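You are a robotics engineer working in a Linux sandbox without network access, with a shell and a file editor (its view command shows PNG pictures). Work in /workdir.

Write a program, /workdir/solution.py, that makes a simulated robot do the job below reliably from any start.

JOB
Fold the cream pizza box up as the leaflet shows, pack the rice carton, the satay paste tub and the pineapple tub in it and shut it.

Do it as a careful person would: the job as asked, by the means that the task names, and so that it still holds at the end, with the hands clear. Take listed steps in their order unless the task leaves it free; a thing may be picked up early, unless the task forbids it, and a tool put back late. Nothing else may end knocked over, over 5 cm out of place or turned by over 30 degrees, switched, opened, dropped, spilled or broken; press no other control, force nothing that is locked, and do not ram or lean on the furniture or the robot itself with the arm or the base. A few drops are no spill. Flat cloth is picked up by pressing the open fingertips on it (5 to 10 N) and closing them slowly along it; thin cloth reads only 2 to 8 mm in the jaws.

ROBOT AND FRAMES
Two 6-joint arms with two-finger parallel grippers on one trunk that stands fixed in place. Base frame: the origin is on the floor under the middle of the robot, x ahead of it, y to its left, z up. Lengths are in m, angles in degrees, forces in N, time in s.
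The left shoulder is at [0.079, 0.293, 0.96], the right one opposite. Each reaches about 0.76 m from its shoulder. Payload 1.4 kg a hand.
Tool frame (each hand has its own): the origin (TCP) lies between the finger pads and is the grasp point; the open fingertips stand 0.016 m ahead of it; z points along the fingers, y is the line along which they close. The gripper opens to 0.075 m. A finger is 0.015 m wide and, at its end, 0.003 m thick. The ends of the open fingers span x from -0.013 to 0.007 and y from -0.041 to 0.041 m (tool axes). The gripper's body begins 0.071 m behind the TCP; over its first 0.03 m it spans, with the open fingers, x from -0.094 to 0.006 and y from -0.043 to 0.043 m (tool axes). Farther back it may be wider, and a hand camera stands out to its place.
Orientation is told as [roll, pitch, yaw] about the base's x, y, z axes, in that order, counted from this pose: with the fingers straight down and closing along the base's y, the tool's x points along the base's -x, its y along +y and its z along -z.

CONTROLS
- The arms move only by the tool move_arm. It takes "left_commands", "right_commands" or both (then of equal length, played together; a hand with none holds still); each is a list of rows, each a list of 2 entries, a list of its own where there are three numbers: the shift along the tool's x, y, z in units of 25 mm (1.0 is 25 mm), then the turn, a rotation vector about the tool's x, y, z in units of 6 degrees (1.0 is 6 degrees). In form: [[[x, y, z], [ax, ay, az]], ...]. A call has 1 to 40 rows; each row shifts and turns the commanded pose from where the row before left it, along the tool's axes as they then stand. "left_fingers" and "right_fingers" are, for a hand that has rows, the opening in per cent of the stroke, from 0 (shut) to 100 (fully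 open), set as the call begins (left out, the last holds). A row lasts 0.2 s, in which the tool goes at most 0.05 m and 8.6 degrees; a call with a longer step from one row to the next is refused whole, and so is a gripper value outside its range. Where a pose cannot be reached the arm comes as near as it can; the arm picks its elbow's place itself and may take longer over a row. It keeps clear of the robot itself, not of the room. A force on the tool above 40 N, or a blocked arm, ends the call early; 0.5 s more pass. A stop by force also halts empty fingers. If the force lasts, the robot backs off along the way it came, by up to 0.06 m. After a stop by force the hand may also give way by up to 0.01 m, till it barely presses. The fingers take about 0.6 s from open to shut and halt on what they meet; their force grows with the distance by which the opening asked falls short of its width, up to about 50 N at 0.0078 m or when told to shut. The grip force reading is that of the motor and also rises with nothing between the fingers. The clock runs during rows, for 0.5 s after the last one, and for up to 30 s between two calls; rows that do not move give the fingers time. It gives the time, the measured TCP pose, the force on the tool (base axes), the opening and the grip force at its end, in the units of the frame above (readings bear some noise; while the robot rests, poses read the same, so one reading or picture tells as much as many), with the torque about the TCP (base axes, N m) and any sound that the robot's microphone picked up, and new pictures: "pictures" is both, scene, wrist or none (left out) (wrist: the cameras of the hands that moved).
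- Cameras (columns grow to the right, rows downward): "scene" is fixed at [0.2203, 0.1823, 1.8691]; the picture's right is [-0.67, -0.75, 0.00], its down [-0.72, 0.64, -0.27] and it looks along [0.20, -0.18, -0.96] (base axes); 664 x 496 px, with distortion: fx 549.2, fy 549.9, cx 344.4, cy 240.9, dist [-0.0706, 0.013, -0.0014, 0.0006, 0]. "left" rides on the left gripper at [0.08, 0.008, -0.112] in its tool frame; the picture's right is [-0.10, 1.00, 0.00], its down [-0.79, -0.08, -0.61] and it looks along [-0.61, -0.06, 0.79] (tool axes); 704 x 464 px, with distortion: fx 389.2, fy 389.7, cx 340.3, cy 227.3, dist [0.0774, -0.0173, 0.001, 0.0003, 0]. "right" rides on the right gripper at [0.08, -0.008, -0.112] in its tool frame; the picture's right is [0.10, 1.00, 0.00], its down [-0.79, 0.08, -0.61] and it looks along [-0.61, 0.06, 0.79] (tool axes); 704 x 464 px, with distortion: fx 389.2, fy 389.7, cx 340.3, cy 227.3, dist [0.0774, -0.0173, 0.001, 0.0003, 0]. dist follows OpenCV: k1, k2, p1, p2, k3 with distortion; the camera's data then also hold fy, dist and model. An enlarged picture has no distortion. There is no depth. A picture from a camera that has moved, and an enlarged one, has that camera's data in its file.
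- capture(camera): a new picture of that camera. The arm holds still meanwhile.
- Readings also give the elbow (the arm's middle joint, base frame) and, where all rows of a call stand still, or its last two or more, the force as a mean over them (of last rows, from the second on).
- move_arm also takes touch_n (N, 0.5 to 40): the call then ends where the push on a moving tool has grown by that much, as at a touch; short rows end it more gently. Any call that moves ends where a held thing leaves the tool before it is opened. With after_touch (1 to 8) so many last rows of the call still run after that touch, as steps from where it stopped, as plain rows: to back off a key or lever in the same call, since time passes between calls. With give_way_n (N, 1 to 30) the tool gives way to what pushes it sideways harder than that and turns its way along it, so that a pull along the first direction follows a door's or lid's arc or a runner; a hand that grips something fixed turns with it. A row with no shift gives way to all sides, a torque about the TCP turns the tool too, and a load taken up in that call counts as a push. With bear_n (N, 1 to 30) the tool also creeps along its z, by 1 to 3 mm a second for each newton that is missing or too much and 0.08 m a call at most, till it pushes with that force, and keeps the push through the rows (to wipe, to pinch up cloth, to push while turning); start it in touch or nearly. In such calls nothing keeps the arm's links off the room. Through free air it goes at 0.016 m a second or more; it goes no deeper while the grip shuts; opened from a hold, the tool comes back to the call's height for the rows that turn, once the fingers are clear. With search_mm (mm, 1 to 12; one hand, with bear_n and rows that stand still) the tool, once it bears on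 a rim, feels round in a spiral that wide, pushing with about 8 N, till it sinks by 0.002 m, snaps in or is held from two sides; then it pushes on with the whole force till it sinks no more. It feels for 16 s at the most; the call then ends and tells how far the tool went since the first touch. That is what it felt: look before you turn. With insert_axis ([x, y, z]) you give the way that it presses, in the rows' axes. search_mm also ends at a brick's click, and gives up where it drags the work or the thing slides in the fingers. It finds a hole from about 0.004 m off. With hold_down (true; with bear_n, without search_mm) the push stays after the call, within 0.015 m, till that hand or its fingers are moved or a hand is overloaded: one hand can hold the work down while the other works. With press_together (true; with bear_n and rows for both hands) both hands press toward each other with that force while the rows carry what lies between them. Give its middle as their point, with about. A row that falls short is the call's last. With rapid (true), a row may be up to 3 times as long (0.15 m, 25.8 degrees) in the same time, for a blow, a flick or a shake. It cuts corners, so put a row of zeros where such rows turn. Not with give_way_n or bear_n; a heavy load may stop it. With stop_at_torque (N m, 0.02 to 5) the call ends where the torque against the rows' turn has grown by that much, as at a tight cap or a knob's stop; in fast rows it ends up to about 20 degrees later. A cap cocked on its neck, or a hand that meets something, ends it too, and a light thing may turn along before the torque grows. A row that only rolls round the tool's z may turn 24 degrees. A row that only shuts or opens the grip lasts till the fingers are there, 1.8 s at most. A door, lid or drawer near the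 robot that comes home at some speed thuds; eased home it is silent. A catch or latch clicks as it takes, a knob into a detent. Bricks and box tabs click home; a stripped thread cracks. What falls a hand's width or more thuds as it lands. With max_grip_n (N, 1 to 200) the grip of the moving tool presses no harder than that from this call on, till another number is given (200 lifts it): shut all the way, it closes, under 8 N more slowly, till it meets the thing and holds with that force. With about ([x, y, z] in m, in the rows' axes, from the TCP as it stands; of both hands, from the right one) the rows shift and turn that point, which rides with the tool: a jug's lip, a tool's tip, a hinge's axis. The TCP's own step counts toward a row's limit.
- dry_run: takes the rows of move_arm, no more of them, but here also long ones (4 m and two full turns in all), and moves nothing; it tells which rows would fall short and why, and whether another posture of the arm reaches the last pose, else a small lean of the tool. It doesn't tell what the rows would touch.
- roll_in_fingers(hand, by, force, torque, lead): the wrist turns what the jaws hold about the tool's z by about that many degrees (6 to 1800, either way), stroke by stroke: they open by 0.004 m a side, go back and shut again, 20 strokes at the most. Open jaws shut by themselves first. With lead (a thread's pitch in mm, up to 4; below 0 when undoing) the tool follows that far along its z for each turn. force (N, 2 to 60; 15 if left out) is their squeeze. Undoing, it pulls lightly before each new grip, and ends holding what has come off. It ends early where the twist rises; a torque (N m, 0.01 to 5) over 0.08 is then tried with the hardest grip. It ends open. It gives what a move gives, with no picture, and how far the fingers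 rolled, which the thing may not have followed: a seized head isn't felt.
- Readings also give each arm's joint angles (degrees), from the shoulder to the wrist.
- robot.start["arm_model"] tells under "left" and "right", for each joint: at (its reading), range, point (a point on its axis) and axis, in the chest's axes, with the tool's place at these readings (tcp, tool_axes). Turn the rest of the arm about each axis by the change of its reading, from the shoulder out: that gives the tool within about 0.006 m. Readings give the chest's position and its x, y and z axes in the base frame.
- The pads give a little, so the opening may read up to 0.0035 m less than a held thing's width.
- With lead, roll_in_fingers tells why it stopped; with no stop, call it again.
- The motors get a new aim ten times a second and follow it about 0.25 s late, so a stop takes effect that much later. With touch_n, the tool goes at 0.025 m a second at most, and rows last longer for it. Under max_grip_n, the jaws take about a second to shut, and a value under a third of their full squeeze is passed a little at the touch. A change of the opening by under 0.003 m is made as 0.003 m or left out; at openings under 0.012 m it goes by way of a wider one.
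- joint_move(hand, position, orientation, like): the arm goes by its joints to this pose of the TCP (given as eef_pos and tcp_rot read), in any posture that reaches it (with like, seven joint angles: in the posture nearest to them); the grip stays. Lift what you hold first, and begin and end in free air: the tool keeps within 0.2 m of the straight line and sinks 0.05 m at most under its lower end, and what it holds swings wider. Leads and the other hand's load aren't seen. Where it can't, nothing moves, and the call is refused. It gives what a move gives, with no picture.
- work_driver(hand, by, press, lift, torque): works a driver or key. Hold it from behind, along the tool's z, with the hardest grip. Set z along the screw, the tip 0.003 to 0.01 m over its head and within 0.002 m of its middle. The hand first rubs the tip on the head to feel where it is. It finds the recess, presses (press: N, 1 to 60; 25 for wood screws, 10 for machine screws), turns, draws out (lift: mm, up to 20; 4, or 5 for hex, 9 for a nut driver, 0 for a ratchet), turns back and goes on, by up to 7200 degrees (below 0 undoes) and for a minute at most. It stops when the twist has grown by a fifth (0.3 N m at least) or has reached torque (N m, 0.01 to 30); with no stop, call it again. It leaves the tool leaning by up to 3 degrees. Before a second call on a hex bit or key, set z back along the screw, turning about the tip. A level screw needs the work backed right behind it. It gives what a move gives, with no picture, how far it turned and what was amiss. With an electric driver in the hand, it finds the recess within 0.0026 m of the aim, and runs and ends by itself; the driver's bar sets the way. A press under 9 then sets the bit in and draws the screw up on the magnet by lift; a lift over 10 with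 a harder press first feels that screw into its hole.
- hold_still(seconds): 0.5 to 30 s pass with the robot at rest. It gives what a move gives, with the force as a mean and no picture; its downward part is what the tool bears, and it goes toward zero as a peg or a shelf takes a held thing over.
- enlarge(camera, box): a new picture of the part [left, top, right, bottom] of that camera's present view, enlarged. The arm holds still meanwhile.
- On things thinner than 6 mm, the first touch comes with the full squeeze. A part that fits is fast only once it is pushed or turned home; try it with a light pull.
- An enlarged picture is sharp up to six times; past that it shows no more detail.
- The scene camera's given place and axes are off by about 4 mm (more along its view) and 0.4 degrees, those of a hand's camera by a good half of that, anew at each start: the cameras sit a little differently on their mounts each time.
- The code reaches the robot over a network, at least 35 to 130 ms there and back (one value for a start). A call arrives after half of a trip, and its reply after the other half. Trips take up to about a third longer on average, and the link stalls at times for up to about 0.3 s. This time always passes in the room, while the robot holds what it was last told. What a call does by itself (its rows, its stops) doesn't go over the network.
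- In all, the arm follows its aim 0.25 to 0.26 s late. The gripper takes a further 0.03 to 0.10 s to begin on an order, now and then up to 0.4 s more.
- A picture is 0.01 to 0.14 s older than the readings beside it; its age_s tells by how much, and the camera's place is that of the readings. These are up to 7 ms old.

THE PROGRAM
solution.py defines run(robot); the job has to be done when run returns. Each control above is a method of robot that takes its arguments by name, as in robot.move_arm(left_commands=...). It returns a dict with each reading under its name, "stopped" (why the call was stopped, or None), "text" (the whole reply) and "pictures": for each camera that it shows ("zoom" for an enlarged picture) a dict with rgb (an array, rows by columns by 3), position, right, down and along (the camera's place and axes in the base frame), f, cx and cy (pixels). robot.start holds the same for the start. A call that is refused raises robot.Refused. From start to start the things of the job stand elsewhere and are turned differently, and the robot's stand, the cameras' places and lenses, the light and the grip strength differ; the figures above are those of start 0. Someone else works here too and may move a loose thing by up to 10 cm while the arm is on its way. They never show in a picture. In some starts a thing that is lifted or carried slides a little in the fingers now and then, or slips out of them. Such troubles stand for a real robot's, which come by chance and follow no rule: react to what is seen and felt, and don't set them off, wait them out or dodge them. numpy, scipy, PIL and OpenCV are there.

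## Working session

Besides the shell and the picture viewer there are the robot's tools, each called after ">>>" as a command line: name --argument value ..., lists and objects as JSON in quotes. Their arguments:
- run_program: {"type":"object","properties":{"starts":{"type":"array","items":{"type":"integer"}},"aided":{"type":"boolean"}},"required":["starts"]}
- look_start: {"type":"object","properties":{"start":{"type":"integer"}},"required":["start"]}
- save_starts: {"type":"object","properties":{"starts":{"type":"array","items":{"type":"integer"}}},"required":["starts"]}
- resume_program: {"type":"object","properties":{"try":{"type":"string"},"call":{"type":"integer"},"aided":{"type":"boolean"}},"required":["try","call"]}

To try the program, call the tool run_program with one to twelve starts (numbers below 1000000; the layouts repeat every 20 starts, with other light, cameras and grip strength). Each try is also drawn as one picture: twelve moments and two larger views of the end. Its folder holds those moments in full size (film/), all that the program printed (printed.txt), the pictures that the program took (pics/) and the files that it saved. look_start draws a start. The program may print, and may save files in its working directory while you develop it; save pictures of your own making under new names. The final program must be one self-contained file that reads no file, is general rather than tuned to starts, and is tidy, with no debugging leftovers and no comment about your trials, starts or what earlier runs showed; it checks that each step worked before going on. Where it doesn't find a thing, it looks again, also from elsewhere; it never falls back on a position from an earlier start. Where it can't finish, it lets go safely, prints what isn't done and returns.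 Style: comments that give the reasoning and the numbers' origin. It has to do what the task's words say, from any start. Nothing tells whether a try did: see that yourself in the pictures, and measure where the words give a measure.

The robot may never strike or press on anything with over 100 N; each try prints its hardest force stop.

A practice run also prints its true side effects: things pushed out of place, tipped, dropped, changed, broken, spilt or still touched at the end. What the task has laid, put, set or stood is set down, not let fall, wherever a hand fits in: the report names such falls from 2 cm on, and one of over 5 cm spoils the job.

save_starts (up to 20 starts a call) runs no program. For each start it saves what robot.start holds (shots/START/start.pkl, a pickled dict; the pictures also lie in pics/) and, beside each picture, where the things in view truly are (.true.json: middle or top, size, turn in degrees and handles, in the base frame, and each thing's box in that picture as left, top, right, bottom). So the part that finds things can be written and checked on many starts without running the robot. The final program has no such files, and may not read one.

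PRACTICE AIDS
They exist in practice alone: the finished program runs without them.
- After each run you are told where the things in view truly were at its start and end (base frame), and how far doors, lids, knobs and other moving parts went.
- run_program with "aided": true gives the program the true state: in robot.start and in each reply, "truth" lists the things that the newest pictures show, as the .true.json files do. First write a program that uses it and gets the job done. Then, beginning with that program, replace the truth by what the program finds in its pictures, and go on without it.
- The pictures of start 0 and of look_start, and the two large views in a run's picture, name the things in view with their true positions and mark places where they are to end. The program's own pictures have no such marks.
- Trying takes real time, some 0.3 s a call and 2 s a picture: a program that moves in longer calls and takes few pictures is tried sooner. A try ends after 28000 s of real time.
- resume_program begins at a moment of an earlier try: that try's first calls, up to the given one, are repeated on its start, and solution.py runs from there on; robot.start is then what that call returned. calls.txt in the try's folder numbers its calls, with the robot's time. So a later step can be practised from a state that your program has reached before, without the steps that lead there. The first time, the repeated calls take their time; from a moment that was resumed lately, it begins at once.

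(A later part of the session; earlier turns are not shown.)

```bash
cd /workdir; cat src/a_base.py src/b_box.py
```

```text
"""Folds the pizza box, packs the rice kit in it and shuts it.

The order is the leaflet's: sides, ears, front wall, inner wall, back wall and lid, wings and flap; then the three
things go in and the lid comes down. Folded card springs back, so each crease is bent well past its angle while
the other hand holds the box. Before each step the box is measured with the cameras, and the step is repeated
if the pictures afterwards show that it fell short.

Units: the base frame is in m; places on the box (its "flat" and "box" frames) are in mm; angles are in degrees.
"""
import re
from contextlib import contextmanager, suppress

import cv2
import numpy as np
from scipy.optimize import least_squares
from scipy.sparse.csgraph import dijkstra
from scipy.spatial import ConvexHull, cKDTree
from scipy.spatial.transform import Rotation

A = np.array
X, Y, UP = np.eye(3)
TABLE = 0.74                # height of the table top, m


class Setback(Exception):
    """A step did not go as meant; it may be tried again after a new look."""


class LostHold(Setback):
    """What the fingers held has left them."""


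class NoWay(Setback):
    """The arms cannot do a step where the box now lies."""


class GiveUp(Exception):
    """The job cannot be finished."""


# ---------------------------------------------------------------------------------------------------- geometry

def sind(a):
    return np.sin(np.radians(a))


def cosd(a):
    return np.cos(np.radians(a))


def dot(a, b):
    return (a * b).sum(-1)


def col(a):
    return np.asarray(a)[..., None]


def norm(v):
    return np.linalg.norm(v, axis=-1)


def unit(v):
    return v / col(norm(v))


def apply(R, v):
    return (R @ col(v))[..., 0]


def heading(a):
    """Level unit vector at this angle from x."""
    return np.stack([cosd(a), sind(a), 0 * sind(a)], -1)


def turn(axis, angle=1.0):
    """Rotation matrices about unit axes (or by rotation vectors, in degrees)."""
    v = np.asarray(axis, float) * col(angle)
    return Rotation.from_rotvec(v.reshape(-1, 3), degrees=True).as_matrix().reshape(v.shape + (3,))


def turned(R, Q):
    """Rotation vector from R to Q, in R's axes."""
    return Rotation.from_matrix(R.T @ Q).as_rotvec(degrees=True)


def axes(z, x):
    """Tool axes with the fingers along z and the camera's side toward x."""
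    z = unit(z)
    x = unit(x - z * col(dot(x, z)))
    return np.stack([x, np.cross(z + 0 * x, x), z + 0 * x], -1)


def grid(*values):
    """All combinations of the values, one array for each."""
    return [g.ravel().astype(float) for g in np.meshgrid(*values, indexing='ij')]


def steps(a, b, most):
    """From a to b in equal steps no longer than most."""
    return np.linspace(a, b, int(abs(b - a) / most) + 2)


def thinned(points, cell):
    return points[np.unique((points / cell).round().astype(int), axis=0, return_index=True)[1]]


def segment_gap(a0, a1, b0, b1):
    """Least distance between the segments a0-a1 and b0-b1."""
    u, v, r = a1 - a0, b1 - b0, a0 - b0
    uu, vv, uv, ur, vr = dot(u, u) + 1e-12, dot(v, v) + 1e-12, dot(u, v), dot(u, r), dot(v, r)
    s = np.clip((uv * vr - ur * vv) / (uu * vv - uv * uv + 1e-14), 0, 1)
    t = np.clip((uv * s + vr) / vv, 0, 1)
    s = np.clip((uv * t - ur) / uu, 0, 1)
    return norm(r + u * col(s) - v * col(t))


class Frame:
    """Where the box lies: origin under the middle of its base, x across, y toward the lid.

    With a tilt it stands on the foot of its front wall, the back raised; x and y still name the untilted place.
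    """

    def __init__(self, x, y, yaw, tilt=0.0):
        self.place = A([x, y, yaw, tilt], float)
        level = turn(UP, yaw)
        self.R = level @ turn(X, tilt)
        self.origin = A([x, y, TABLE]) + (level - self.R) @ A([0, -0.088, 0])
        self.ex, self.ey, self.ez = self.R.T

    def at(self, *mm):
        """Base frame point(s) for box coordinates: at(x, y, z) or at(array)."""
        return self.origin + A(mm if len(mm) > 1 else mm[0], float) @ self.R.T / 1000

    def local(self, p):
        return (p - self.origin) @ self.R * 1000

    def moved(self, dx=0.0, dy=0.0, dyaw=0.0):
        return Frame(*(self.place + [dx, dy, dyaw, 0]))


# -------------------------------------------------------------------------------------------------- kinematics
# Closed-form model of the arms, with the lengths that robot.start["arm_model"] gives. It is needed to weigh
# thousands of hand postures at once, and to turn a wanted force into a command.

SIDE = {'left': 1, 'right': -1}
UPPER_ARM, FOREARM, WRIST, HAND, HAND_OFFSET, ELBOW_KINK = 0.264, 0.2522, 0.074, 0.1665, 0.0437, 13.76
Q_MIN, Q_MAX = A([-148, -88, 2, -88, 2, -118]), A([173, 118, 175, 88, 178, 118])    # 2 degrees inside the ranges
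STIFFNESS = A([80, 80, 80, 10, 10, 10.])    # N m/rad by which each joint pulls toward its command
DOWN = np.diag([-1., 1, -1])                # the tool's axes at roll, pitch and yaw 0
TIP = A([0, 0, 0.016])                      # the shut fingertips in the tool frame


def shoulder(side):
    return A([0.06, 0.3 * side, 0.96])


def ik(side, p, R):
    """Joint angles for tool poses, and the margin to the nearest limit (degrees; 2.5 mm of reach count as one)."""
    x, z = R[..., 0], R[..., 2]
    w = p - HAND_OFFSET * x - HAND * z - shoulder(side)
    swing = np.degrees(np.arctan2(w[..., 1], w[..., 0]))
    out = heading(swing)
    bend = np.degrees(np.arcsin(np.clip(dot(z, np.cross(UP, out)), -1, 1)))
    pitch = np.degrees(np.arctan2(dot(z, out), -z[..., 2]))
    ahead = col(cosd(pitch)) * out + col(sind(pitch)) * UP
    far, high = dot(w, out) - WRIST * sind(pitch) - 0.02, w[..., 2] + WRIST * cosd(pitch)
    spare = UPPER_ARM + FOREARM - np.hypot(far, high)
    span = UPPER_ARM + FOREARM - np.maximum(spare, 1e-6)
    opening = np.arccos(np.clip((UPPER_ARM ** 2 + span ** 2 - FOREARM ** 2) / (2 * UPPER_ARM * span), -1, 1))
    upper = 90 - np.degrees(np.arctan2(high, far) + opening)
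    fore = np.degrees(np.arctan2(far - UPPER_ARM * sind(upper), high - UPPER_ARM * cosd(upper))) % 360 + ELBOW_KINK
    roll = np.degrees(np.arctan2(dot(np.cross(ahead, x), z), -dot(ahead, x)))
    q = np.stack([-side * swing, upper, fore - upper, 180 - pitch - fore, 90 + side * bend, side * roll], -1)
    return q, np.minimum(np.minimum(q - Q_MIN, Q_MAX - q).min(-1), spare * 400)


class Posture:
    """The links of an arm at joint angles q (any number of them): tool pose p, R, Jacobian J and link frames."""

    def __init__(self, side, q):
        out = heading(-side * q[..., 0])
        across = np.cross(UP, out)
        upper, fore, wrist = (col(sind(a)) * out + col(cosd(a)) * UP for a in
                              (q[..., 1], q[..., 1] + q[..., 2] - ELBOW_KINK, q[..., 1:4].sum(-1)))
        j2 = shoulder(side) + 0.02 * out
        j3 = j2 + UPPER_ARM * upper
        j4 = j3 + FOREARM * fore
        j5 = j4 + WRIST * wrist
        ahead = np.cross(wrist, across)
        z = col(sind(q[..., 4])) * wrist - side * col(cosd(q[..., 4])) * across
        x = -col(cosd(q[..., 5])) * ahead + side * col(sind(q[..., 5])) * np.cross(z, ahead)
        self.p, self.R = j5 + HAND_OFFSET * x + HAND * z, axes(z, x)
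        joints = ((-side * UP, shoulder(side)), (across, j2), (across, j3), (across, j4), (side * ahead, j5),
                  (-side * z, j5))
        self.J = np.stack([np.concatenate([np.cross(a, self.p - o), a + 0 * z], -1) for a, o in joints], -1)
        self.links = [(j4, fore, np.cross(across, fore)), (j5, wrist, -ahead), (j5, z, -ahead), (self.p, z, x),
                      (j3, upper, across)]

    def torques(self, force, tip):
        """Joint torques with which the tool point tip pushes with this force."""
        force = force + 0 * self.p
        wrench = np.concatenate([force, np.cross(apply(self.R, tip), force)], -1)
        return apply(np.swapaxes(self.J, -1, -2), wrench)

    def pull(self, force, tip):
        """How far the joints' commands must lie beyond this posture for that push."""
        return np.degrees(self.torques(force, tip) / STIFFNESS)

    def capsules(self, gap):
        """End points of the capsules that stand for the arm, shape (..., capsule, 2, 3)."""
        origins = np.stack([o for o, _, _ in self.links], -2)[..., CAPSULE_LINK, :]
        frames = np.stack([axes(z, x) for _, z, x in self.links], -3)[..., CAPSULE_LINK, :, :]
        ends = CAPSULE_ENDS + (CAPSULE_JAW * gap / 2)[:, None, None] * Y
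        return (ends @ np.swapaxes(frames, -1, -2) + origins[..., None, :]).astype(np.float32)


def _capsules():
    """Link, jaw, two ends and radius (mm), measured in pictures of the arm and with dry_run."""
    rows = [(4, 0, (0, 0, -264), (0, 0, 0), 38), (0, 0, (-35, -35, -250), (-15, 7, -35), 35),
            (0, 0, (0, -9, 9), (-5, 11, 7), 39), (1, 0, (-5, 21, -54), (-15, -9, -24), 28),
            (1, 0, (-72, 0, -1), (8, 0, -2), 33), (2, 0, (0, 0, 0), (0, 0, 60), 30),
            (3, 0, (-44, -44, -96), (-44, 44, -96), 3), (3, 0, (-21, 0, -134), (79, 0, -118), 6),
            (3, 0, (86, 0, -110), (97, 0, -124), 12), (3, 0, (-91, -46, -83), (-91, 46, -83), 3),
            (3, 0, (-4, -45, -77), (-4, 45, -77), 3)]
    for s in (-1, 1):
        rows += [(3, 0, (-91, 46 * s, -83), (-4, 45 * s, -77), 3), (3, s, (8, 2 * s, 18), (-3, 16 * s, -48), 2),
                 (3, s, (-3, 4 * s, 14), (-88, 11 * s, -48), 2), (3, s, (13, 29 * s, -43), (-96, 24 * s, -53), 2),
                 (3, s, (0, 3 * s, 14), (-96, 24 * s, -53), 2), (3, s, (5, 3 * s, 14), (10, 27 * s, -45), 2)]
    link, jaw, a, b, radius = (A(c) for c in zip(*rows))
    return link, jaw, np.stack([a, b], 1) / 1000, radius / 1000


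CAPSULE_LINK, CAPSULE_JAW, CAPSULE_ENDS, CAPSULE_RADIUS = _capsules()
OUTER = CAPSULE_LINK % 4 > 0                # wrist and hand: the parts that come near the table and the trunk
CAMERA = 8                                  # the capsule round the hand's camera

_COUNTS = (norm(np.diff(CAPSULE_ENDS, axis=1)[:, 0]) / np.maximum(CAPSULE_RADIUS, 0.03)).astype(int) + 2
BEAD_CAPSULE, BEAD_SHARE = np.repeat(np.arange(len(_COUNTS)), _COUNTS), np.hstack([np.linspace(0, 1, n) for n in _COUNTS])
BEAD_RADIUS = CAPSULE_RADIUS[BEAD_CAPSULE]


def beads(capsules):
    """The capsules as rows of balls, for distances to things of any shape."""
    a, b = capsules[..., BEAD_CAPSULE, 0, :], capsules[..., BEAD_CAPSULE, 1, :]
    return a + (b - a) * col(BEAD_SHARE)


def arms_gap(a, b):
    """Least distance between two arms, given as capsules."""
    d = segment_gap(a[..., :, None, 0, :], a[..., :, None, 1, :], b[..., None, :, 0, :], b[..., None, :, 1, :])
    return (d - CAPSULE_RADIUS[:, None] - CAPSULE_RADIUS).min((-1, -2))


def body_gap(capsules):
    """Distance of wrist and hand from the trunk (its plate, the arms' feet and the chest between them), and of the
    camera from its own upper arm. At nil, move_arm would stop them."""
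    x, y, z = np.moveaxis(capsules[..., OUTER, :, :], -1, 0)
    plate = np.hypot(np.maximum(x - 0.163, 0), np.maximum(z - 0.865, 0))
    foot = np.hypot(np.maximum(np.hypot(x - 0.06, abs(y) - 0.3) - 0.125, 0), np.maximum(z - 1.0, 0))
    chest = norm(np.maximum(np.stack([x - 0.08, abs(y) - 0.2, z - 1.08], -1), 0))
    own = segment_gap(*(capsules[..., k, end, :] for k in (0, CAMERA) for end in (0, 1)))
    return np.minimum((np.min([plate, foot, chest], 0) - col(CAPSULE_RADIUS[OUTER])).min((-1, -2)),
                      own - CAPSULE_RADIUS[[0, CAMERA]].sum())


def block(x, y, z):
    return np.stack(grid(x, y, z), -1)


# The hand as convex pieces (tool frame, mm). A finger is a wedge that widens away from the camera's side.
FINGER = A([(6, 0, 16), (-6, 0, 16), (6, 3, 16), (-6, 3, 16), (7, 0, -52), (7, 25, -52), (-94, 0, -35),
            (-94, 0, -52), (-94, 20, -35), (-94, 25, -52)], float)
PALM = [block((-94, 6), (-43, 43), (-55, -101)), block((-76, -12), (-32, 32), (-101, -200)),
        block((68, 102), (-22, 22), (-100, -138)), block((-20, 70), (-9, 9), (-114, -142))]
FINGER_FACES, *PALM_FACES = (np.unique(ConvexHull(v / 1000).equations.round(6), axis=0).astype(np.float32)
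                             for v in [FINGER] + PALM)
HAND_CORNERS = np.vstack([block((-94,), (-24, 24), (-36,)), block((7,), (-26, 26), (-48,)),
                          block((-94, 6), (-43, 43), (-60,)), block((100,), (-21, 21), (-105, -135))]) / 1000


def hand_gap(p, R, gap, points, tip=None, spare=0.0):
    """Least distance from the hand, at each pose, to the points; those within spare of tip may touch a finger."""
    v = ((points - p[..., None, :]) @ R).astype(np.float32)

    def outside(faces, v):
        return (v @ faces[:, :3].T + faces[:, 3]).max(-1)

    mirrored = v.copy()
    mirrored[..., 1] = abs(v[..., 1]) - gap / 2
    finger = outside(FINGER_FACES, mirrored)
    if spare:
        finger = np.where(norm(v - tip[..., None, :]) < spare, 1, finger)
    return np.min([finger] + [outside(faces, v) for faces in PALM_FACES], 0).min(-1, initial=1)


# ----------------------------------------------------------------------------------------------------- the box
# The blank's die line, measured in enlarged pictures (mm, flat frame). "-" is the side at x < 0.

CARD = 3.0                  # thickness, mm
WALL = 45.0                 # from a wall's crease to its top, mm


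class Panel:
    """One flat piece of the blank: it turns about axis through pivot, and folds up for angles above 0."""

    def __init__(self, parent, pivot, axis, outline):
        self.parent, self.pivot, self.axis, self.outline = parent, A([*pivot, CARD / 2]), axis, A(outline, float)
        along = unit(np.roll(self.outline, -1, 0) - self.outline)
        self.normals = np.c_[along[:, 1], -along[:, 0]]
        self.offsets = dot(self.normals, self.outline)
        low, high = self.outline.min(0), self.outline.max(0)
        inner = np.stack(grid(*(np.arange(a + 3.5, b, 8) for a, b in zip(low, high))), -1)
        self.inner = inner[self.depth(inner) > 0]
        rim = [np.linspace(a, b, int(norm(b - a) / 4) + 1, endpoint=False)
               for a, b in zip(self.outline, np.roll(self.outline, -1, 0))]
        points = np.vstack([self.inner] + rim)
        self.points = np.c_[points, np.full(len(points), CARD / 2)]

    def depth(self, flat):
        """How far these points lie inside the outline (below 0: outside)."""
        return (self.offsets - flat[..., :2] @ self.normals.T).min(-1)


def _panels():
    def mirrored(half):
        return half + [(-x, y) for x, y in half[::-1]]

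    panels = {
        'base': Panel(None, (0, 0), X, mirrored([(81.5, -86.5), (81.5, 86.5)])),
        'front': Panel('base', (0, -86.5), -X, mirrored([(83, -131.5), (83, -92), (81.5, -86.5)])),
        'top': Panel('front', (0, -131.5), -X, mirrored([(78.7, -138.5), (78.7, -131.5)])),
        'inner': Panel('top', (0, -138.5), -X, mirrored([(75.8, -181.5), (78.7, -138.5)])),
        'back': Panel('base', (0, 86.5), X, mirrored([(81.5, 86.5), (81.5, 131.5)])),
        'lid': Panel('back', (0, 131.5), X, mirrored([(77.5, 131.5), (77.5, 294.6)])),
        'flap': Panel('lid', (0, 294.6), X, mirrored([(72, 294.6), (60.5, 331)]))}
    for s, mark in ((-1, '-'), (1, '+')):
        def sided(points):
            return [(s * x, y) for x, y in points][::s]

        panels['side' + mark] = Panel('base', (s * 81.5, 0), -s * Y, sided(
            [(81.5, -83.5), (126.3, -83.5), (126.3, 83.5), (81.5, 83.5)]))
        panels['front ear' + mark] = Panel('side' + mark, (0, -83.3), -X, sided(
            [(84.5, -142), (115, -142), (124.7, -122), (124.7, -83.5), (84.5, -83.5)]))
        panels['back ear' + mark] = Panel('side' + mark, (0, 83.3), X, sided(
            [(84.5, 83.5), (124.7, 83.5), (124.7, 115.5), (115, 135.3), (84.5, 135.3)]))
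        panels['wing' + mark] = Panel('lid', (s * 77, 0), -s * Y, sided(
            [(77, 138), (84.5, 139.3), (92, 144.3), (99, 152.5), (106.5, 164.3), (113.7, 178.7), (113.7, 273),
             (77, 286.7)]))
    return panels


PANELS = _panels()
CREASES = list(PANELS)[1:]
MARK = {-1: '-', 1: '+'}


def family(name):
    """A panel and all that hang on it."""
    return [name] + [n for child, panel in PANELS.items() if panel.parent == name for n in family(child)]


def apart_from(*names):
    return [n for n in PANELS if not any(n in family(name) for name in names)]


class Box:
    """The box at one moment: its frame and the angle of each crease."""

    def __init__(self, frame, angles=None):
        self.frame, self.angles, self._placed = frame, {**dict.fromkeys(CREASES, 0.0), **(angles or {})}, {}

    def __getitem__(self, crease):
        return self.angles[crease]

    def bent(self, angles):
        return Box(self.frame, {**self.angles, **angles})

    def put(self, frame):
        return Box(frame, self.angles)

    def placed(self, name):
        """Axes and origin of the flat frame as it rides on this panel. Angles may be arrays: many boxes at once."""
        if name not in self._placed:
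            panel = PANELS[name]
            if panel.parent:
                R, o = self.placed(panel.parent)
                Q = turn(panel.axis, self.angles[name])
                self._placed[name] = R @ Q, o + apply(R, panel.pivot - Q @ panel.pivot) / 1000
            else:
                self._placed[name] = self.frame.R, self.frame.origin
        return self._placed[name]

    def along(self, name, direction):
        return apply(self.placed(name)[0], np.asarray(direction, float))

    def at(self, name, flat):
        """Where a point of a panel is; flat z runs from 0 on the outer face to CARD on the inner one."""
        return self.placed(name)[1] + self.along(name, flat) / 1000

    def cloud(self, names=PANELS):
        return np.vstack([self.at(n, PANELS[n].points) for n in names])

    def raised(self, names=PANELS):
        """The points that stand higher than flat card: what a hand could run into."""
        points = self.cloud(names)
        return thinned(points[points[:, 2] > TABLE + 0.005], 0.005)

    def solids(self):
        return [self.at(n, np.c_[p.outline, np.full(len(p.outline), CARD / 2)]) for n, p in PANELS.items()]

    def hides(self, eye, points, names=PANELS):
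        """Whether one of these panels lies between the eye and each point; card within 2 mm of a point is its own."""
        hidden = np.zeros(points.shape[:-1], bool)
        for name in names:
            R, o = self.placed(name)
            a, b = (eye - o) @ R * 1000 - UP * CARD / 2, (points - o) @ R * 1000 - UP * CARD / 2
            behind = (a[..., 2] * b[..., 2] < 0) & (abs(b[..., 2]) > 2)
            a, b = np.broadcast_to(a, b.shape)[behind], b[behind]
            hidden[behind] |= PANELS[name].depth(a + (b - a) * col(a[:, 2] / (a[:, 2] - b[:, 2]))) > -1
        return hidden


def _edges():
    """For each panel, points 4 mm apart on its cut edges and on its own crease, the direction from each into the
    panel, and which of them are on the crease. Slits, and the inner wall's two tabs, are left out."""
    edges = {}
    for name in CREASES:
        panel, rows = PANELS[name], []
        for a, b, n in zip(panel.outline, np.roll(panel.outline, -1, 0), panel.normals):
            count = int(norm(b - a) / 4)
            for p in a + (b - a) * col((np.arange(count) + 0.5) / max(count, 1)):
                crease = norm(np.cross(A([*p, CARD / 2]) - panel.pivot, panel.axis)) < 0.6
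                slit = any(other.depth(p + n * d) > 0 for other in PANELS.values() for d in (1, 2.5, 4))
                if crease or not (slit or (p[1] < -181 and 25 < abs(p[0]) < 65)):
                    rows.append((*p, CARD / 2, *-n, 0, crease))
        edges[name] = A(rows)[:, :3], A(rows)[:, 3:6], A(rows)[:, 6] > 0
    return edges


EDGES = _edges()
```

```bash
cd /workdir; cat src/c_arm.py src/g_route.py src/h_bench.py
```

```text
# ---------------------------------------------------------------------------------------------------- the arms

STROKE = 0.075              # the gripper's full opening, m
YIELD = 0.0006              # m/N by which a loaded fingertip trails even its reading, as the hand's camera shows
FARTHEST = 0.105            # m; a command that lies 0.11 m from the arm is taken for a blockage
NO_FORCE = np.zeros(3)


class Aim:
    """A true pose of the tool, and the force with which its point tip is to push there."""

    def __init__(self, p, R, force=NO_FORCE, tip=TIP):
        self.p, self.R, self.force, self.tip = p, R, force, tip

    @classmethod
    def at(cls, point, R, force=NO_FORCE, tip=TIP):
        """The pose that puts tip at this point."""
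        return cls(point - apply(R, tip), R, force, tip)

    @property
    def point(self):
        return self.p + apply(self.R, self.tip)

    def off(self, shift=0.0, force=NO_FORCE):
        """The same posture, shifted, with another force (none if left out)."""
        return Aim(self.p + shift, self.R, force, self.tip)

    def back(self, distance):
        """Drawn back along the fingers."""
        return self.off(-self.R[..., 2] * distance)


def bend(q, side, errors):
    """True minus read joint angles: a zero error for each joint, and a sag in step with the hand's weight on it."""
    return errors[:6] + errors[6:12] * Posture(side, q).torques(-10 * UP, A([-0.044, 0, -0.1]))


def line(start, end, step, swing=8.3):
    """Poses from start (left out) to end, at most step and swing apart."""
    (p, R), (q, Q) = start, end
    w = turned(R, Q)
    n = int(max(norm(q - p) / step, norm(w) / swing)) + 1
    return [(p + (q - p) * k / n, R @ turn(w * k / n)) for k in range(1, n + 1)]


class Arm:
    """One arm, led in true coordinates. It has no force sensor, but its joints are springs of known stiffness, so a
    push is made by commanding a pose beyond the contact."""

    def __init__(self, rig, name):
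        self.rig, self.name, self.side = rig, name, SIDE[name]
        self.errors = np.zeros(18)      # see bend(); the last six are those of the camera's mount
        self.trim = np.zeros(6)         # what the joints' friction asks for at present
        self.command, self.in_step = self.read_pose(), False
        self.aim, self.busy = Aim(*self.command), False     # busy: it holds something and has to stay

    @property
    def other(self):
        return self.rig.right if self is self.rig.left else self.rig.left

    def read(self, what):
        return np.asarray(self.rig.reply[f'{self.name}_{what}'])

    def read_pose(self):
        return self.read('eef_pos'), Rotation.from_euler('xyz', self.read('tcp_rot'), degrees=True).as_matrix() @ DOWN

    def joints(self):
        """The true joint angles."""
        q = ik(self.side, *self.read_pose())[0]
        return q + bend(q, self.side, self.errors)

    def now(self):
        posture = Posture(self.side, self.joints())
        return Aim(posture.p, posture.R, tip=self.aim.tip)

    def bodies(self):
        """Capsules of the arm as it stands and as it is commanded: move_arm keeps clear of both."""
        q = A([self.joints(), ik(self.side, *self.command)[0]])
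        return Posture(self.side, q).capsules(self.read('finger_gap'))

    def as_read(self, q):
        return q - bend(q, self.side, self.errors)

    def order(self, aim):
        """The pose to command for an aim."""
        q = ik(self.side, aim.p, aim.R)[0]
        q = self.as_read(q) + self.trim + Posture(self.side, q).pull(aim.force, aim.tip)
        posture = Posture(self.side, np.clip(q, Q_MIN - 1.5, Q_MAX + 1.5))
        return posture.p, posture.R

    def move(self, *aims, opening=None, step=0.03, rest=0, **options):
        self.rig.move({self: aims}, {} if opening is None else {self: opening}, step, rest, **options)

    def grip(self, opening, aim=None, rest=3, **options):
        """Sets the fingers and returns the opening reached. Card that yields between them is told as a lost hold
        and ends the call; that is no mishap here, so the call is made again."""
        for _ in range(4):
            try:
                self.move(aim or self.aim, opening=opening, step=0.01, rest=rest, **options)
                break
            except LostHold:
                if self.other.busy:
                    self.other.move(self.other.aim, step=0.02)
        return float(self.read('finger_gap'))

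    def settle(self, rounds=2, within=0.0008):
        """In free air: takes out what friction has left between the aim and the arm."""
        for _ in range(rounds):
            now = self.now()
            if norm(now.point - self.aim.point) < within and norm(turned(now.R, self.aim.R)) < 0.7:
                break
            self.trim = np.clip(self.trim + 0.8 * (ik(self.side, self.aim.p, self.aim.R)[0] - self.joints()), -2, 2)
            self.move(self.aim)

    def lead(self, aims, within=0.003, tries=3, most=14.0):
        """Through aims against a resistance that is only roughly known: at each, the command is advanced by what the
        tip still lacks, as long as the push stays under most (N). Returns what it lacks at the last."""
        resting = self.trim
        for aim in aims:
            aim = aim.off(aim.force * YIELD, aim.force)
            q = ik(self.side, aim.p, aim.R)[0]
            posture = Posture(self.side, q)
            for _ in range(tries):
                while norm(self.order(aim)[0] - self.read('eef_pos')) > FARTHEST and norm(self.trim) > 0.5:
                    self.trim = 0.9 * self.trim
                self.move(aim, step=0.02)
                trim = self.trim + 0.7 * (q - self.joints())
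                torques = STIFFNESS * np.radians(trim + posture.pull(aim.force, aim.tip))
                if norm(np.linalg.solve(posture.J.T, torques)[:3]) < max(most, norm(aim.force) + 3):
                    self.trim = trim
                lack = norm(self.now().point - aim.point)
                if lack < within:
                    break
        self.trim = resting
        return lack

    def get_in_step(self):
        """Rows are relative, so the commanded pose has to be known exactly; joint_move sets it outright."""
        self.command = p, R = self.read_pose()
        q = np.insert(ik(self.side, p, R)[0], 2, 0)
        rot = Rotation.from_matrix(R @ DOWN).as_euler('xyz', degrees=True)
        with suppress(self.rig.robot.Refused):      # too near the robot's body: it is tried again on the next way
            self.rig.reply = self.rig.robot.joint_move(hand=self.name, position=p.tolist(), orientation=rot.tolist(),
                                                       like=q.tolist())
            self.in_step = True


class Rig:
    """The robot: both arms, the last reply and what the microphone has heard."""

    def __init__(self, robot):
        self.robot, self.reply, self.clicks = robot, robot.start, 0
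        self.left, self.right = self.arms = Arm(self, 'left'), Arm(self, 'right')

    def move(self, ways, openings, step=0.03, rest=0, **options):
        """Leads one arm or both through their aims, and lets rest more rows pass there."""
        poses = {}
        for arm, aims in ways.items():
            poses[arm] = [arm.command]
            for aim in aims:
                poses[arm] += line(poses[arm][-1], arm.order(aim), step)
            arm.aim = aims[-1]
        for arm, opening in openings.items():
            options[arm.name + '_fingers'] = float(np.clip(opening / STROKE * 100, 0, 100))
        count = max(len(p) for p in poses.values()) - 1 + rest
        for first in range(0, count, 40):
            self._play({arm: (p + p[-1:] * count)[first + 1:min(first + 40, count) + 1] for arm, p in poses.items()},
                       options)

    def _play(self, poses, options):
        rows = {arm.name + '_commands': [[((q - p) @ R / 0.025).tolist(), (turned(R, Q) / 6).tolist()]
                                         for (p, R), (q, Q) in zip([arm.command] + way, way)]
                for arm, way in poses.items()}
        self.reply = self.robot.move_arm(**rows, **options)
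        text, stopped = self.reply['text'], self.reply['stopped']
        self.clicks += sum(row.count('click') for row in text.splitlines() if row.startswith('heard'))
        for arm, way in poses.items():
            arm.command = way[-1]
            arm.in_step &= arm.name + ' hand out of reach' not in text
        if stopped:     # a stop takes the push off both arms
            for arm in self.arms:
                arm.command, arm.in_step = arm.read_pose(), False
            raise (LostHold if 'left the tool' in stopped else Setback)(stopped)
        for way, angle in re.findall(r'short by ([\d.]+) m and ([\d.]+) degrees', text):
            if float(way) > 0.005 or float(angle) > 4:      # less than that is within the joints' give
                raise Setback('an arm fell short of its way')

    def wait(self, seconds):
        self.reply = self.robot.hold_still(seconds=seconds)



# ------------------------------------------------------------------------------------------ ways through the air

ROOMY = 0.03                # m kept from everything on a fast move: the arm trails and sags by a centimetre or two
PACE = A([6, 6, 7, 7.5, 7.5, 7.5])      # about how far each joint turns in a row, degrees
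NO_LOAD = np.zeros((0, 3))


class Space:
    """What one arm has to keep clear of, with its fingers at this opening and these points (tool frame) in them."""

    def __init__(self, arm, room, box, opening, load=NO_LOAD):
        self.arm, self.room, self.opening, self.load = arm, room, opening, load
        self.other = arm.other.bodies()
        self.card = cKDTree(box.raised() if box else NO_LOAD)

    def measure(self, q):
        """At each posture, the clearance from the room, the other arm and the robot's body (which move_arm guards
        itself, so that half of the margin will do), and the beads that stand for the arm."""
        posture = Posture(self.arm.side, q)
        capsules = posture.capsules(self.opening)
        points = np.concatenate([beads(capsules), posture.p[:, None] + self.load @ np.swapaxes(posture.R, 1, 2)], 1)
        gap = np.min([self.room.gap(points), points[..., 2] - TABLE - CARD / 1000,
                      self.card.query(points, distance_upper_bound=0.1)[0]], 0)
        gap = (gap - np.r_[BEAD_RADIUS, np.zeros(len(self.load))]).min(1)
        body = 2 * body_gap(Posture(self.arm.side, self.arm.as_read(q)).capsules(self.opening))
        sound = abs(ik(self.arm.side, posture.p, posture.R)[0] - q).max(1) < 1      # not folded back over the shoulder
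        return np.c_[gap, arms_gap(capsules[:, None], self.other).min(1), np.where(sound, body, -1)], points

    def route(self, start, goal, rng):
        """Corners of the quickest clear way in joint space, or None. Near its ends it may be as tight as they are."""
        ends = A([start, goal])
        end_gaps, end_points = self.measure(ends)

        def clear(q):
            gaps, points = self.measure(q)
            away = norm(points[:, None] - end_points).max(-1)
            return (gaps > np.minimum((end_gaps - 0.003 + 0.15 * col(away)).min(1), ROOMY)).all(1)

        at = Posture(self.arm.side, ends)
        near = [at.p + UP * up - at.R[..., 2] * back for up, back in ((0.05, 0), (0.11, 0), (0, 0.06), (0.05, 0.06))]
        near, margin = ik(self.arm.side, np.vstack(near), np.tile(at.R, (4, 1, 1)))
        spread = rng.normal(size=(150, 6)) * [25, 20, 25, 25, 20, 30] * rng.random((150, 1)) * 1.5
        loose = np.clip(start + (goal - start) * rng.random((150, 1)) + [0, -8, -4, 8, 0, 0] + spread, Q_MIN, Q_MAX)
        loose = loose[Posture(self.arm.side, loose).R[:, 2, 2] < (-0.7 if len(self.load) else -0.2)]
        nodes = np.vstack([near[margin > 0], loose])
        nodes = np.vstack([ends, nodes[clear(nodes)][:45]])
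        cost, checked = (abs(nodes[:, None] - nodes) / PACE).max(-1) + 1.5, set()
        for _ in range(250):
            total, before = dijkstra(cost, indices=1, return_predecessors=True)
            if np.isinf(total[0]):
                break
            path = [0]
            while path[-1] != 1:
                path.append(before[path[-1]])
            for i, j in zip(path, path[1:]):
                if (i, j) not in checked and not clear(np.linspace(nodes[i], nodes[j], int(cost[i, j] * 2.5))).all():
                    cost[i, j] = cost[j, i] = np.inf
                    break
                checked.add((i, j))
            else:
                return nodes[path]
        return None


def paced(side, corners):
    """Aims along these corners, each a little less than a row's limit (50 mm, 8.6 degrees) from the last."""
    aims = []
    for a, b in zip(corners, corners[1:]):
        fine = Posture(side, np.linspace(a, b, 60))
        swing = np.degrees(Rotation.from_matrix(np.swapaxes(fine.R[:-1], 1, 2) @ fine.R[1:]).magnitude())
        rows = np.r_[0, np.maximum(norm(np.diff(fine.p, axis=0)) / 0.044, swing / 7.8).cumsum()]
        share = np.interp(np.linspace(0, rows[-1], int(rows[-1]) + 2)[1:], rows, np.linspace(0, 1, 60))
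        taken = Posture(side, a + (b - a) * col(share))
        aims += map(Aim, taken.p, taken.R)
    return aims


WORKPLACE = Frame(0.39, 0.08, 0)       # about where the work is done


def rest_aim(side, eye):
    """High and out to the arm's own side, as far as it takes to leave the scene camera a free view of the work."""
    swings = np.arange(30, 111, 10) * side
    p, R = shoulder(side) + 0.22 * heading(swings) + 0.03 * UP, turn(UP, swings) @ turn(Y, -15) @ DOWN
    a, b = np.moveaxis(Posture(side, ik(side, p, R)[0]).capsules(STROKE)[:, None], -2, 0)
    hidden = (segment_gap(a, b, Box(WORKPLACE).cloud()[::40, None], eye) < CAPSULE_RADIUS + 0.02).any(-1)
    best = hidden.mean(1).round(1).argmin()
    return Aim(p[best], R[best])


# ------------------------------------------------------------------------------------------ moving and looking

class Bench:
    """The robot with all that it knows: the room, the box and its own errors."""

    def __init__(self, robot):
        self.rig, self.room, self.box = Rig(robot), Room(), None
        self.left, self.right = self.arms = self.rig.arms
        self.rng = np.random.default_rng(0)
        self.scene, self.scene_errors = Camera.told(robot.start['pictures']['scene']), np.zeros(6)
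        self.rests = {arm: rest_aim(arm.side, self.scene.position) for arm in self.arms}
        self.tints, self.sightings = {}, []
        self.grip = self.held_at = self.load = None     # how and where the tray is held; the item being carried
        self.mounts = {arm: carried(Camera.told(robot.start['pictures'][arm.name]), arm.read_pose(),
                                    (np.zeros(3), np.eye(3))) for arm in self.arms}
        self.fingers = {arm: mount.cover(hand_solids(np.zeros(3), np.eye(3), STROKE), 10)
                        for arm, mount in self.mounts.items()}

    def go(self, arm, aim, opening, load=NO_LOAD):
        """Takes an arm through the air to an aim, and checks that it has arrived."""
        for last_try in (False, True):
            if not arm.in_step:
                arm.get_in_step()
            corners = self.route(arm, ik(arm.side, aim.p, aim.R)[0], opening, load)
            arm.trim = np.zeros(6)
            try:
                arm.move(*paced(arm.side, corners)[:-1], aim, opening=None if len(load) else opening, step=0.049)
                now = arm.now()
                if norm(now.p - aim.p) < 0.02 and norm(turned(now.R, aim.R)) < 5:
                    return
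                arm.in_step = False
                raise Setback(f'the {arm.name} arm has not arrived')
            except Setback:
                if last_try or self.rig.reply['stopped']:
                    raise

    def route(self, arm, goal, opening, load):
        """A clear way for an arm; the other one, if idle and in the way, is sent to rest."""
        for last_try in (arm.other.busy, True):
            space = Space(arm, self.room, self.box, opening, load)
            if last_try or arms_gap(Posture(arm.side, goal).capsules(opening), space.other).min() > ROOMY:
                corners = space.route(np.clip(arm.joints(), Q_MIN, Q_MAX), goal, self.rng)
                if corners is not None:
                    return corners
            if last_try:
                raise Setback(f'no clear way for the {arm.name} arm')
            with self.staying(arm):
                self.rest(arm.other)

    def rest(self, arm):
        self.go(arm, self.rests[arm], STROKE)

    @staticmethod
    @contextmanager
    def staying(arm):
        was, arm.busy = arm.busy, True
        try:
            yield
        finally:
            arm.busy = was

    def take(self, arm=None, of=None):
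        """A picture from an arm's camera, or from the scene camera, enlarged to the points of."""
        name, robot = arm.name if arm else 'scene', self.rig.robot
        if of is None:
            picture = robot.capture(camera=name)['pictures'][name]
        else:
            pixels, size = self.scene.nudged(self.scene_errors).project(of), self.scene.size
            half = size * min(((np.ptp(pixels, axis=0) + 40) / size).max(), 1) / 2
            middle = np.clip((pixels.min(0) + pixels.max(0)) / 2, half, size - half)
            part = np.r_[middle - half, middle + half].astype(int).tolist()
            picture = robot.enlarge(camera=name, box=part)['pictures']['zoom']
        shot, solids = Shot(picture, arm), [TRUNK]
        for each in self.arms:
            posture, gap = Posture(each.side, each.joints()), each.read('finger_gap')
            solids += hand_solids(posture.p, posture.R, gap, 1 if each is arm else len(PALM))
            solids += [(ends[:, None] + radius * block(*[(-1, 1)] * 3)).reshape(-1, 3) for ends, radius, link in
                       zip(posture.capsules(gap), CAPSULE_RADIUS, CAPSULE_LINK) if link != 3 and each is not arm]
        view = View(shot.camera(arm.errors if arm else self.scene_errors), solids, self.tints.get(name))
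        view.shot, self.tints[name] = shot, view.tint
        return view

    def viewpoints(self, arm, points, reach=(0.2, 0.4), height=0.0):
        """Clear postures from which the arm's camera sees the points; how well (to 1); where the camera then is."""
        a, b, c, d, e, f = self.rng.random((6, 2500))
        mount, steep = self.mounts[arm], col(35 + 53 * a)
        sight = heading(360 * b) * cosd(steep) - UP * sind(steep)
        eye = points.mean(0) - sight * col(np.interp(c, (0, 1), reach))
        # The fingers hide the picture's lower part, so the middle of the points is put above that of the picture.
        R = axes(sight, heading(360 * d)) @ turn(np.c_[-22 * e, 30 * f - 15, 0 * e]) @ mount.R.T
        p = eye - R @ mount.position
        q, margin = ik(arm.side, p, R)
        keep = (margin > 8) & (p[:, 2] > TABLE + height) & (R[:, 2, 2] < -0.3)
        p, R, q, eye = p[keep], R[keep], q[keep], eye[keep]
        keep = Space(arm, self.room, self.box, STROKE).measure(q)[0].min(1) > ROOMY + 0.005
        p, R, q, eye = p[keep], R[keep], q[keep], eye[keep]
        points = points[::len(points) // 60 + 1]
        pixels, rays = mount.project((points - p[:, None]) @ R), points - eye[:, None]
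        column, row = np.moveaxis(np.clip(pixels.astype(int), 0, mount.size - 1), -1, 0)
        seen = mount.sees(pixels, 15) & ~self.fingers[arm][row, column] & (unit(rays)[..., 2] < -0.4)
        if self.box:
            seen &= ~self.box.hides(eye[:, None], points + 0 * rays)
        return q, (seen * np.minimum(0.28 / norm(rays), 1)).mean(1), eye

    def visit(self, arm, q):
        posture = Posture(arm.side, q)
        self.go(arm, Aim(posture.p, posture.R), STROKE)
        return self.take(arm)

    def glance(self, arm, points, unlike=(), **options):
        """A picture of the points from a good place close by, not in the scene camera's way nor like these views."""
        q, worth, eye = self.viewpoints(arm, points, **options)
        if not len(q):
            return self.take(arm)
        middle, arm_beads = points.mean(0), beads(Posture(arm.side, q).capsules(STROKE))
        in_the_way = segment_gap(arm_beads, arm_beads, middle, self.scene.position).min(1)
        worth = worth - 0.008 * (abs(q - arm.joints()) / PACE).max(1) - 1.5 * np.maximum(0.14 - in_the_way, 0)
        for view in unlike:
            worth -= 0.5 * np.maximum(1 - norm(unit(eye - middle) - unit(view.camera.position - middle)) / 0.7, 0)
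        return self.visit(arm, q[worth.argmax()])

    def tour(self, arm, points, count):
        """Pictures of the points from postures as unlike each other as may be."""
        q, worth, _ = self.viewpoints(arm, points, (0.22, 0.5), 0.11)
        good = np.argsort(-worth)[:max(30, (worth > 0.6 * worth.max(initial=0)).sum())]
        chosen = list(good[:1])
        while 0 < len(chosen) < count:
            unlike = norm((q[good, None] - q[chosen]) / [30, 30, 30, 30, 25, 70]).min(1)
            chosen.append(good[np.argmax(unlike * worth[good])])
        views = []
        while chosen:
            chosen.sort(key=lambda k: -(abs(q[k] - arm.joints()) / PACE).max())
            views.append(self.visit(arm, q[chosen.pop()]))
        return views

    def find_blank(self):
        """Searches the table for the flat blank: with the scene camera, and with the hands' if that leaves doubt."""
        for arm in sorted(self.arms, key=lambda arm: -arm.side * arm.command[0][1]):
            self.rest(arm)
        views = [self.take()]
        for arm in (self.left, self.right, self.left, None):
            box, score = seek_box(views, Box(WORKPLACE), 180, 0.45)
            if score > 0.6 or not arm:      # a blank in full view scores 0.8, other light things under 0.5
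                break
            area = WORKPLACE.at(block((-100, 0, 100), 80 + 120 * arm.side + A([-120, 0, 120]), (0,)))
            views.append(self.glance(arm, area, views[1:], reach=(0.35, 0.5), height=0.15))
        self.box = blank_in(views[0], box)

    def calibrate(self, count, rough):
        """Both arms tour the flat blank; the errors are then fitted to these and all earlier sightings of it."""
        rim = np.vstack([self.box.at(name, flat[~crease]) for name, (flat, _, crease) in EDGES.items()])
        for arm in self.arms:
            self.rest(arm)
        views = [self.take(of=rim)]
        for arm in self.arms:
            views += self.tour(arm, rim, count)
            self.rest(arm)
        views.append(self.take(of=rim))
        before, after = (blank_in(view, seek_box([view], self.box, 21, 0.12)[0]) for view in (views[0], views[-1]))
        if norm(before.cloud() - after.cloud()).max() > 0.005:
            raise Setback('the blank was moved while it was being measured')
        for first in (rough, False):
            found = [(view.shot, self.box.frame, sight_blank(view, self.box, first)) for view in views]
            found = [(shot, frame, *sight) for shot, frame, sight in found if sight]
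            if min(sum(sighting[0].arm is arm for sighting in found) for arm in self.arms) < count / 2:
                raise Setback('the hands do not see the blank where it was thought to be')
            errors, frames = fit_errors(self.rig, self.sightings + found)
            self.box = Box(frames[-1])
            for view in views:
                view.camera = view.shot.camera(errors[view.shot.arm])
        self.left.errors, self.right.errors, self.scene_errors = errors[self.left], errors[self.right], errors[None]
        self.sightings += found
        return views

    def find_room(self, views):
        for attempt in range(4):
            missing = self.room.survey(views, self.box)
            if attempt and not missing:
                break
            board = self.room.board or Frame(0.42, -0.2, 0)
            views.append(self.glance(self.right, board.at(block((-70, 0, 70), (-120, -60, 0, 60, 120), (30,))), views[-1:]))
        else:
            raise GiveUp('finding the ' + ' and '.join(missing))
        for item in self.room.items:
            item.frame = self.room.board
            if not any(self.spot(item, view, 0.2) for view in views[::-1][:3]):
                item.frame = None

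    def spot(self, item, view, within):
        score, frame = item.seek(view, item.frame.origin, within, item.foot)
        if score > 0.5:
            item.frame = frame
        return score > 0.5

    def find(self, item):
        raise GiveUp('finding the ' + item.name)

    def confirm(self, arm):
        views = [self.take(arm), self.take(of=self.box.cloud())]

    def views_of(self, box, names):
        """Pictures of the named panels: two from the hands that are free, and the scene camera's."""
        points = np.vstack([box.at(name, EDGES[name][0]) for name in names])
        free, views = [arm for arm in self.arms if not arm.busy], []
        free.sort(key=lambda arm: -arm.now().point[2])
        for arm in (free * 2)[:2]:
            views.append(self.glance(arm, points, views))
        return views + [self.take(of=box.cloud())]

    def look(self, *doubts):
        self.box = self.box.bent({name: values[1] for doubt in doubts for name, values in doubt.items()})
        named = [name for doubt in doubts for name in doubt]
        names = list(dict.fromkeys([m for name in named for m in family(name)] * 1 + ['side-', 'side+', 'front', 'back']))
        self.box = self.track(self.views_of(self.box, names if named else CREASES), self.box, doubts)

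    def track(self, views, box, doubts):
        return box

    def look_afresh(self):
        self.look()
```

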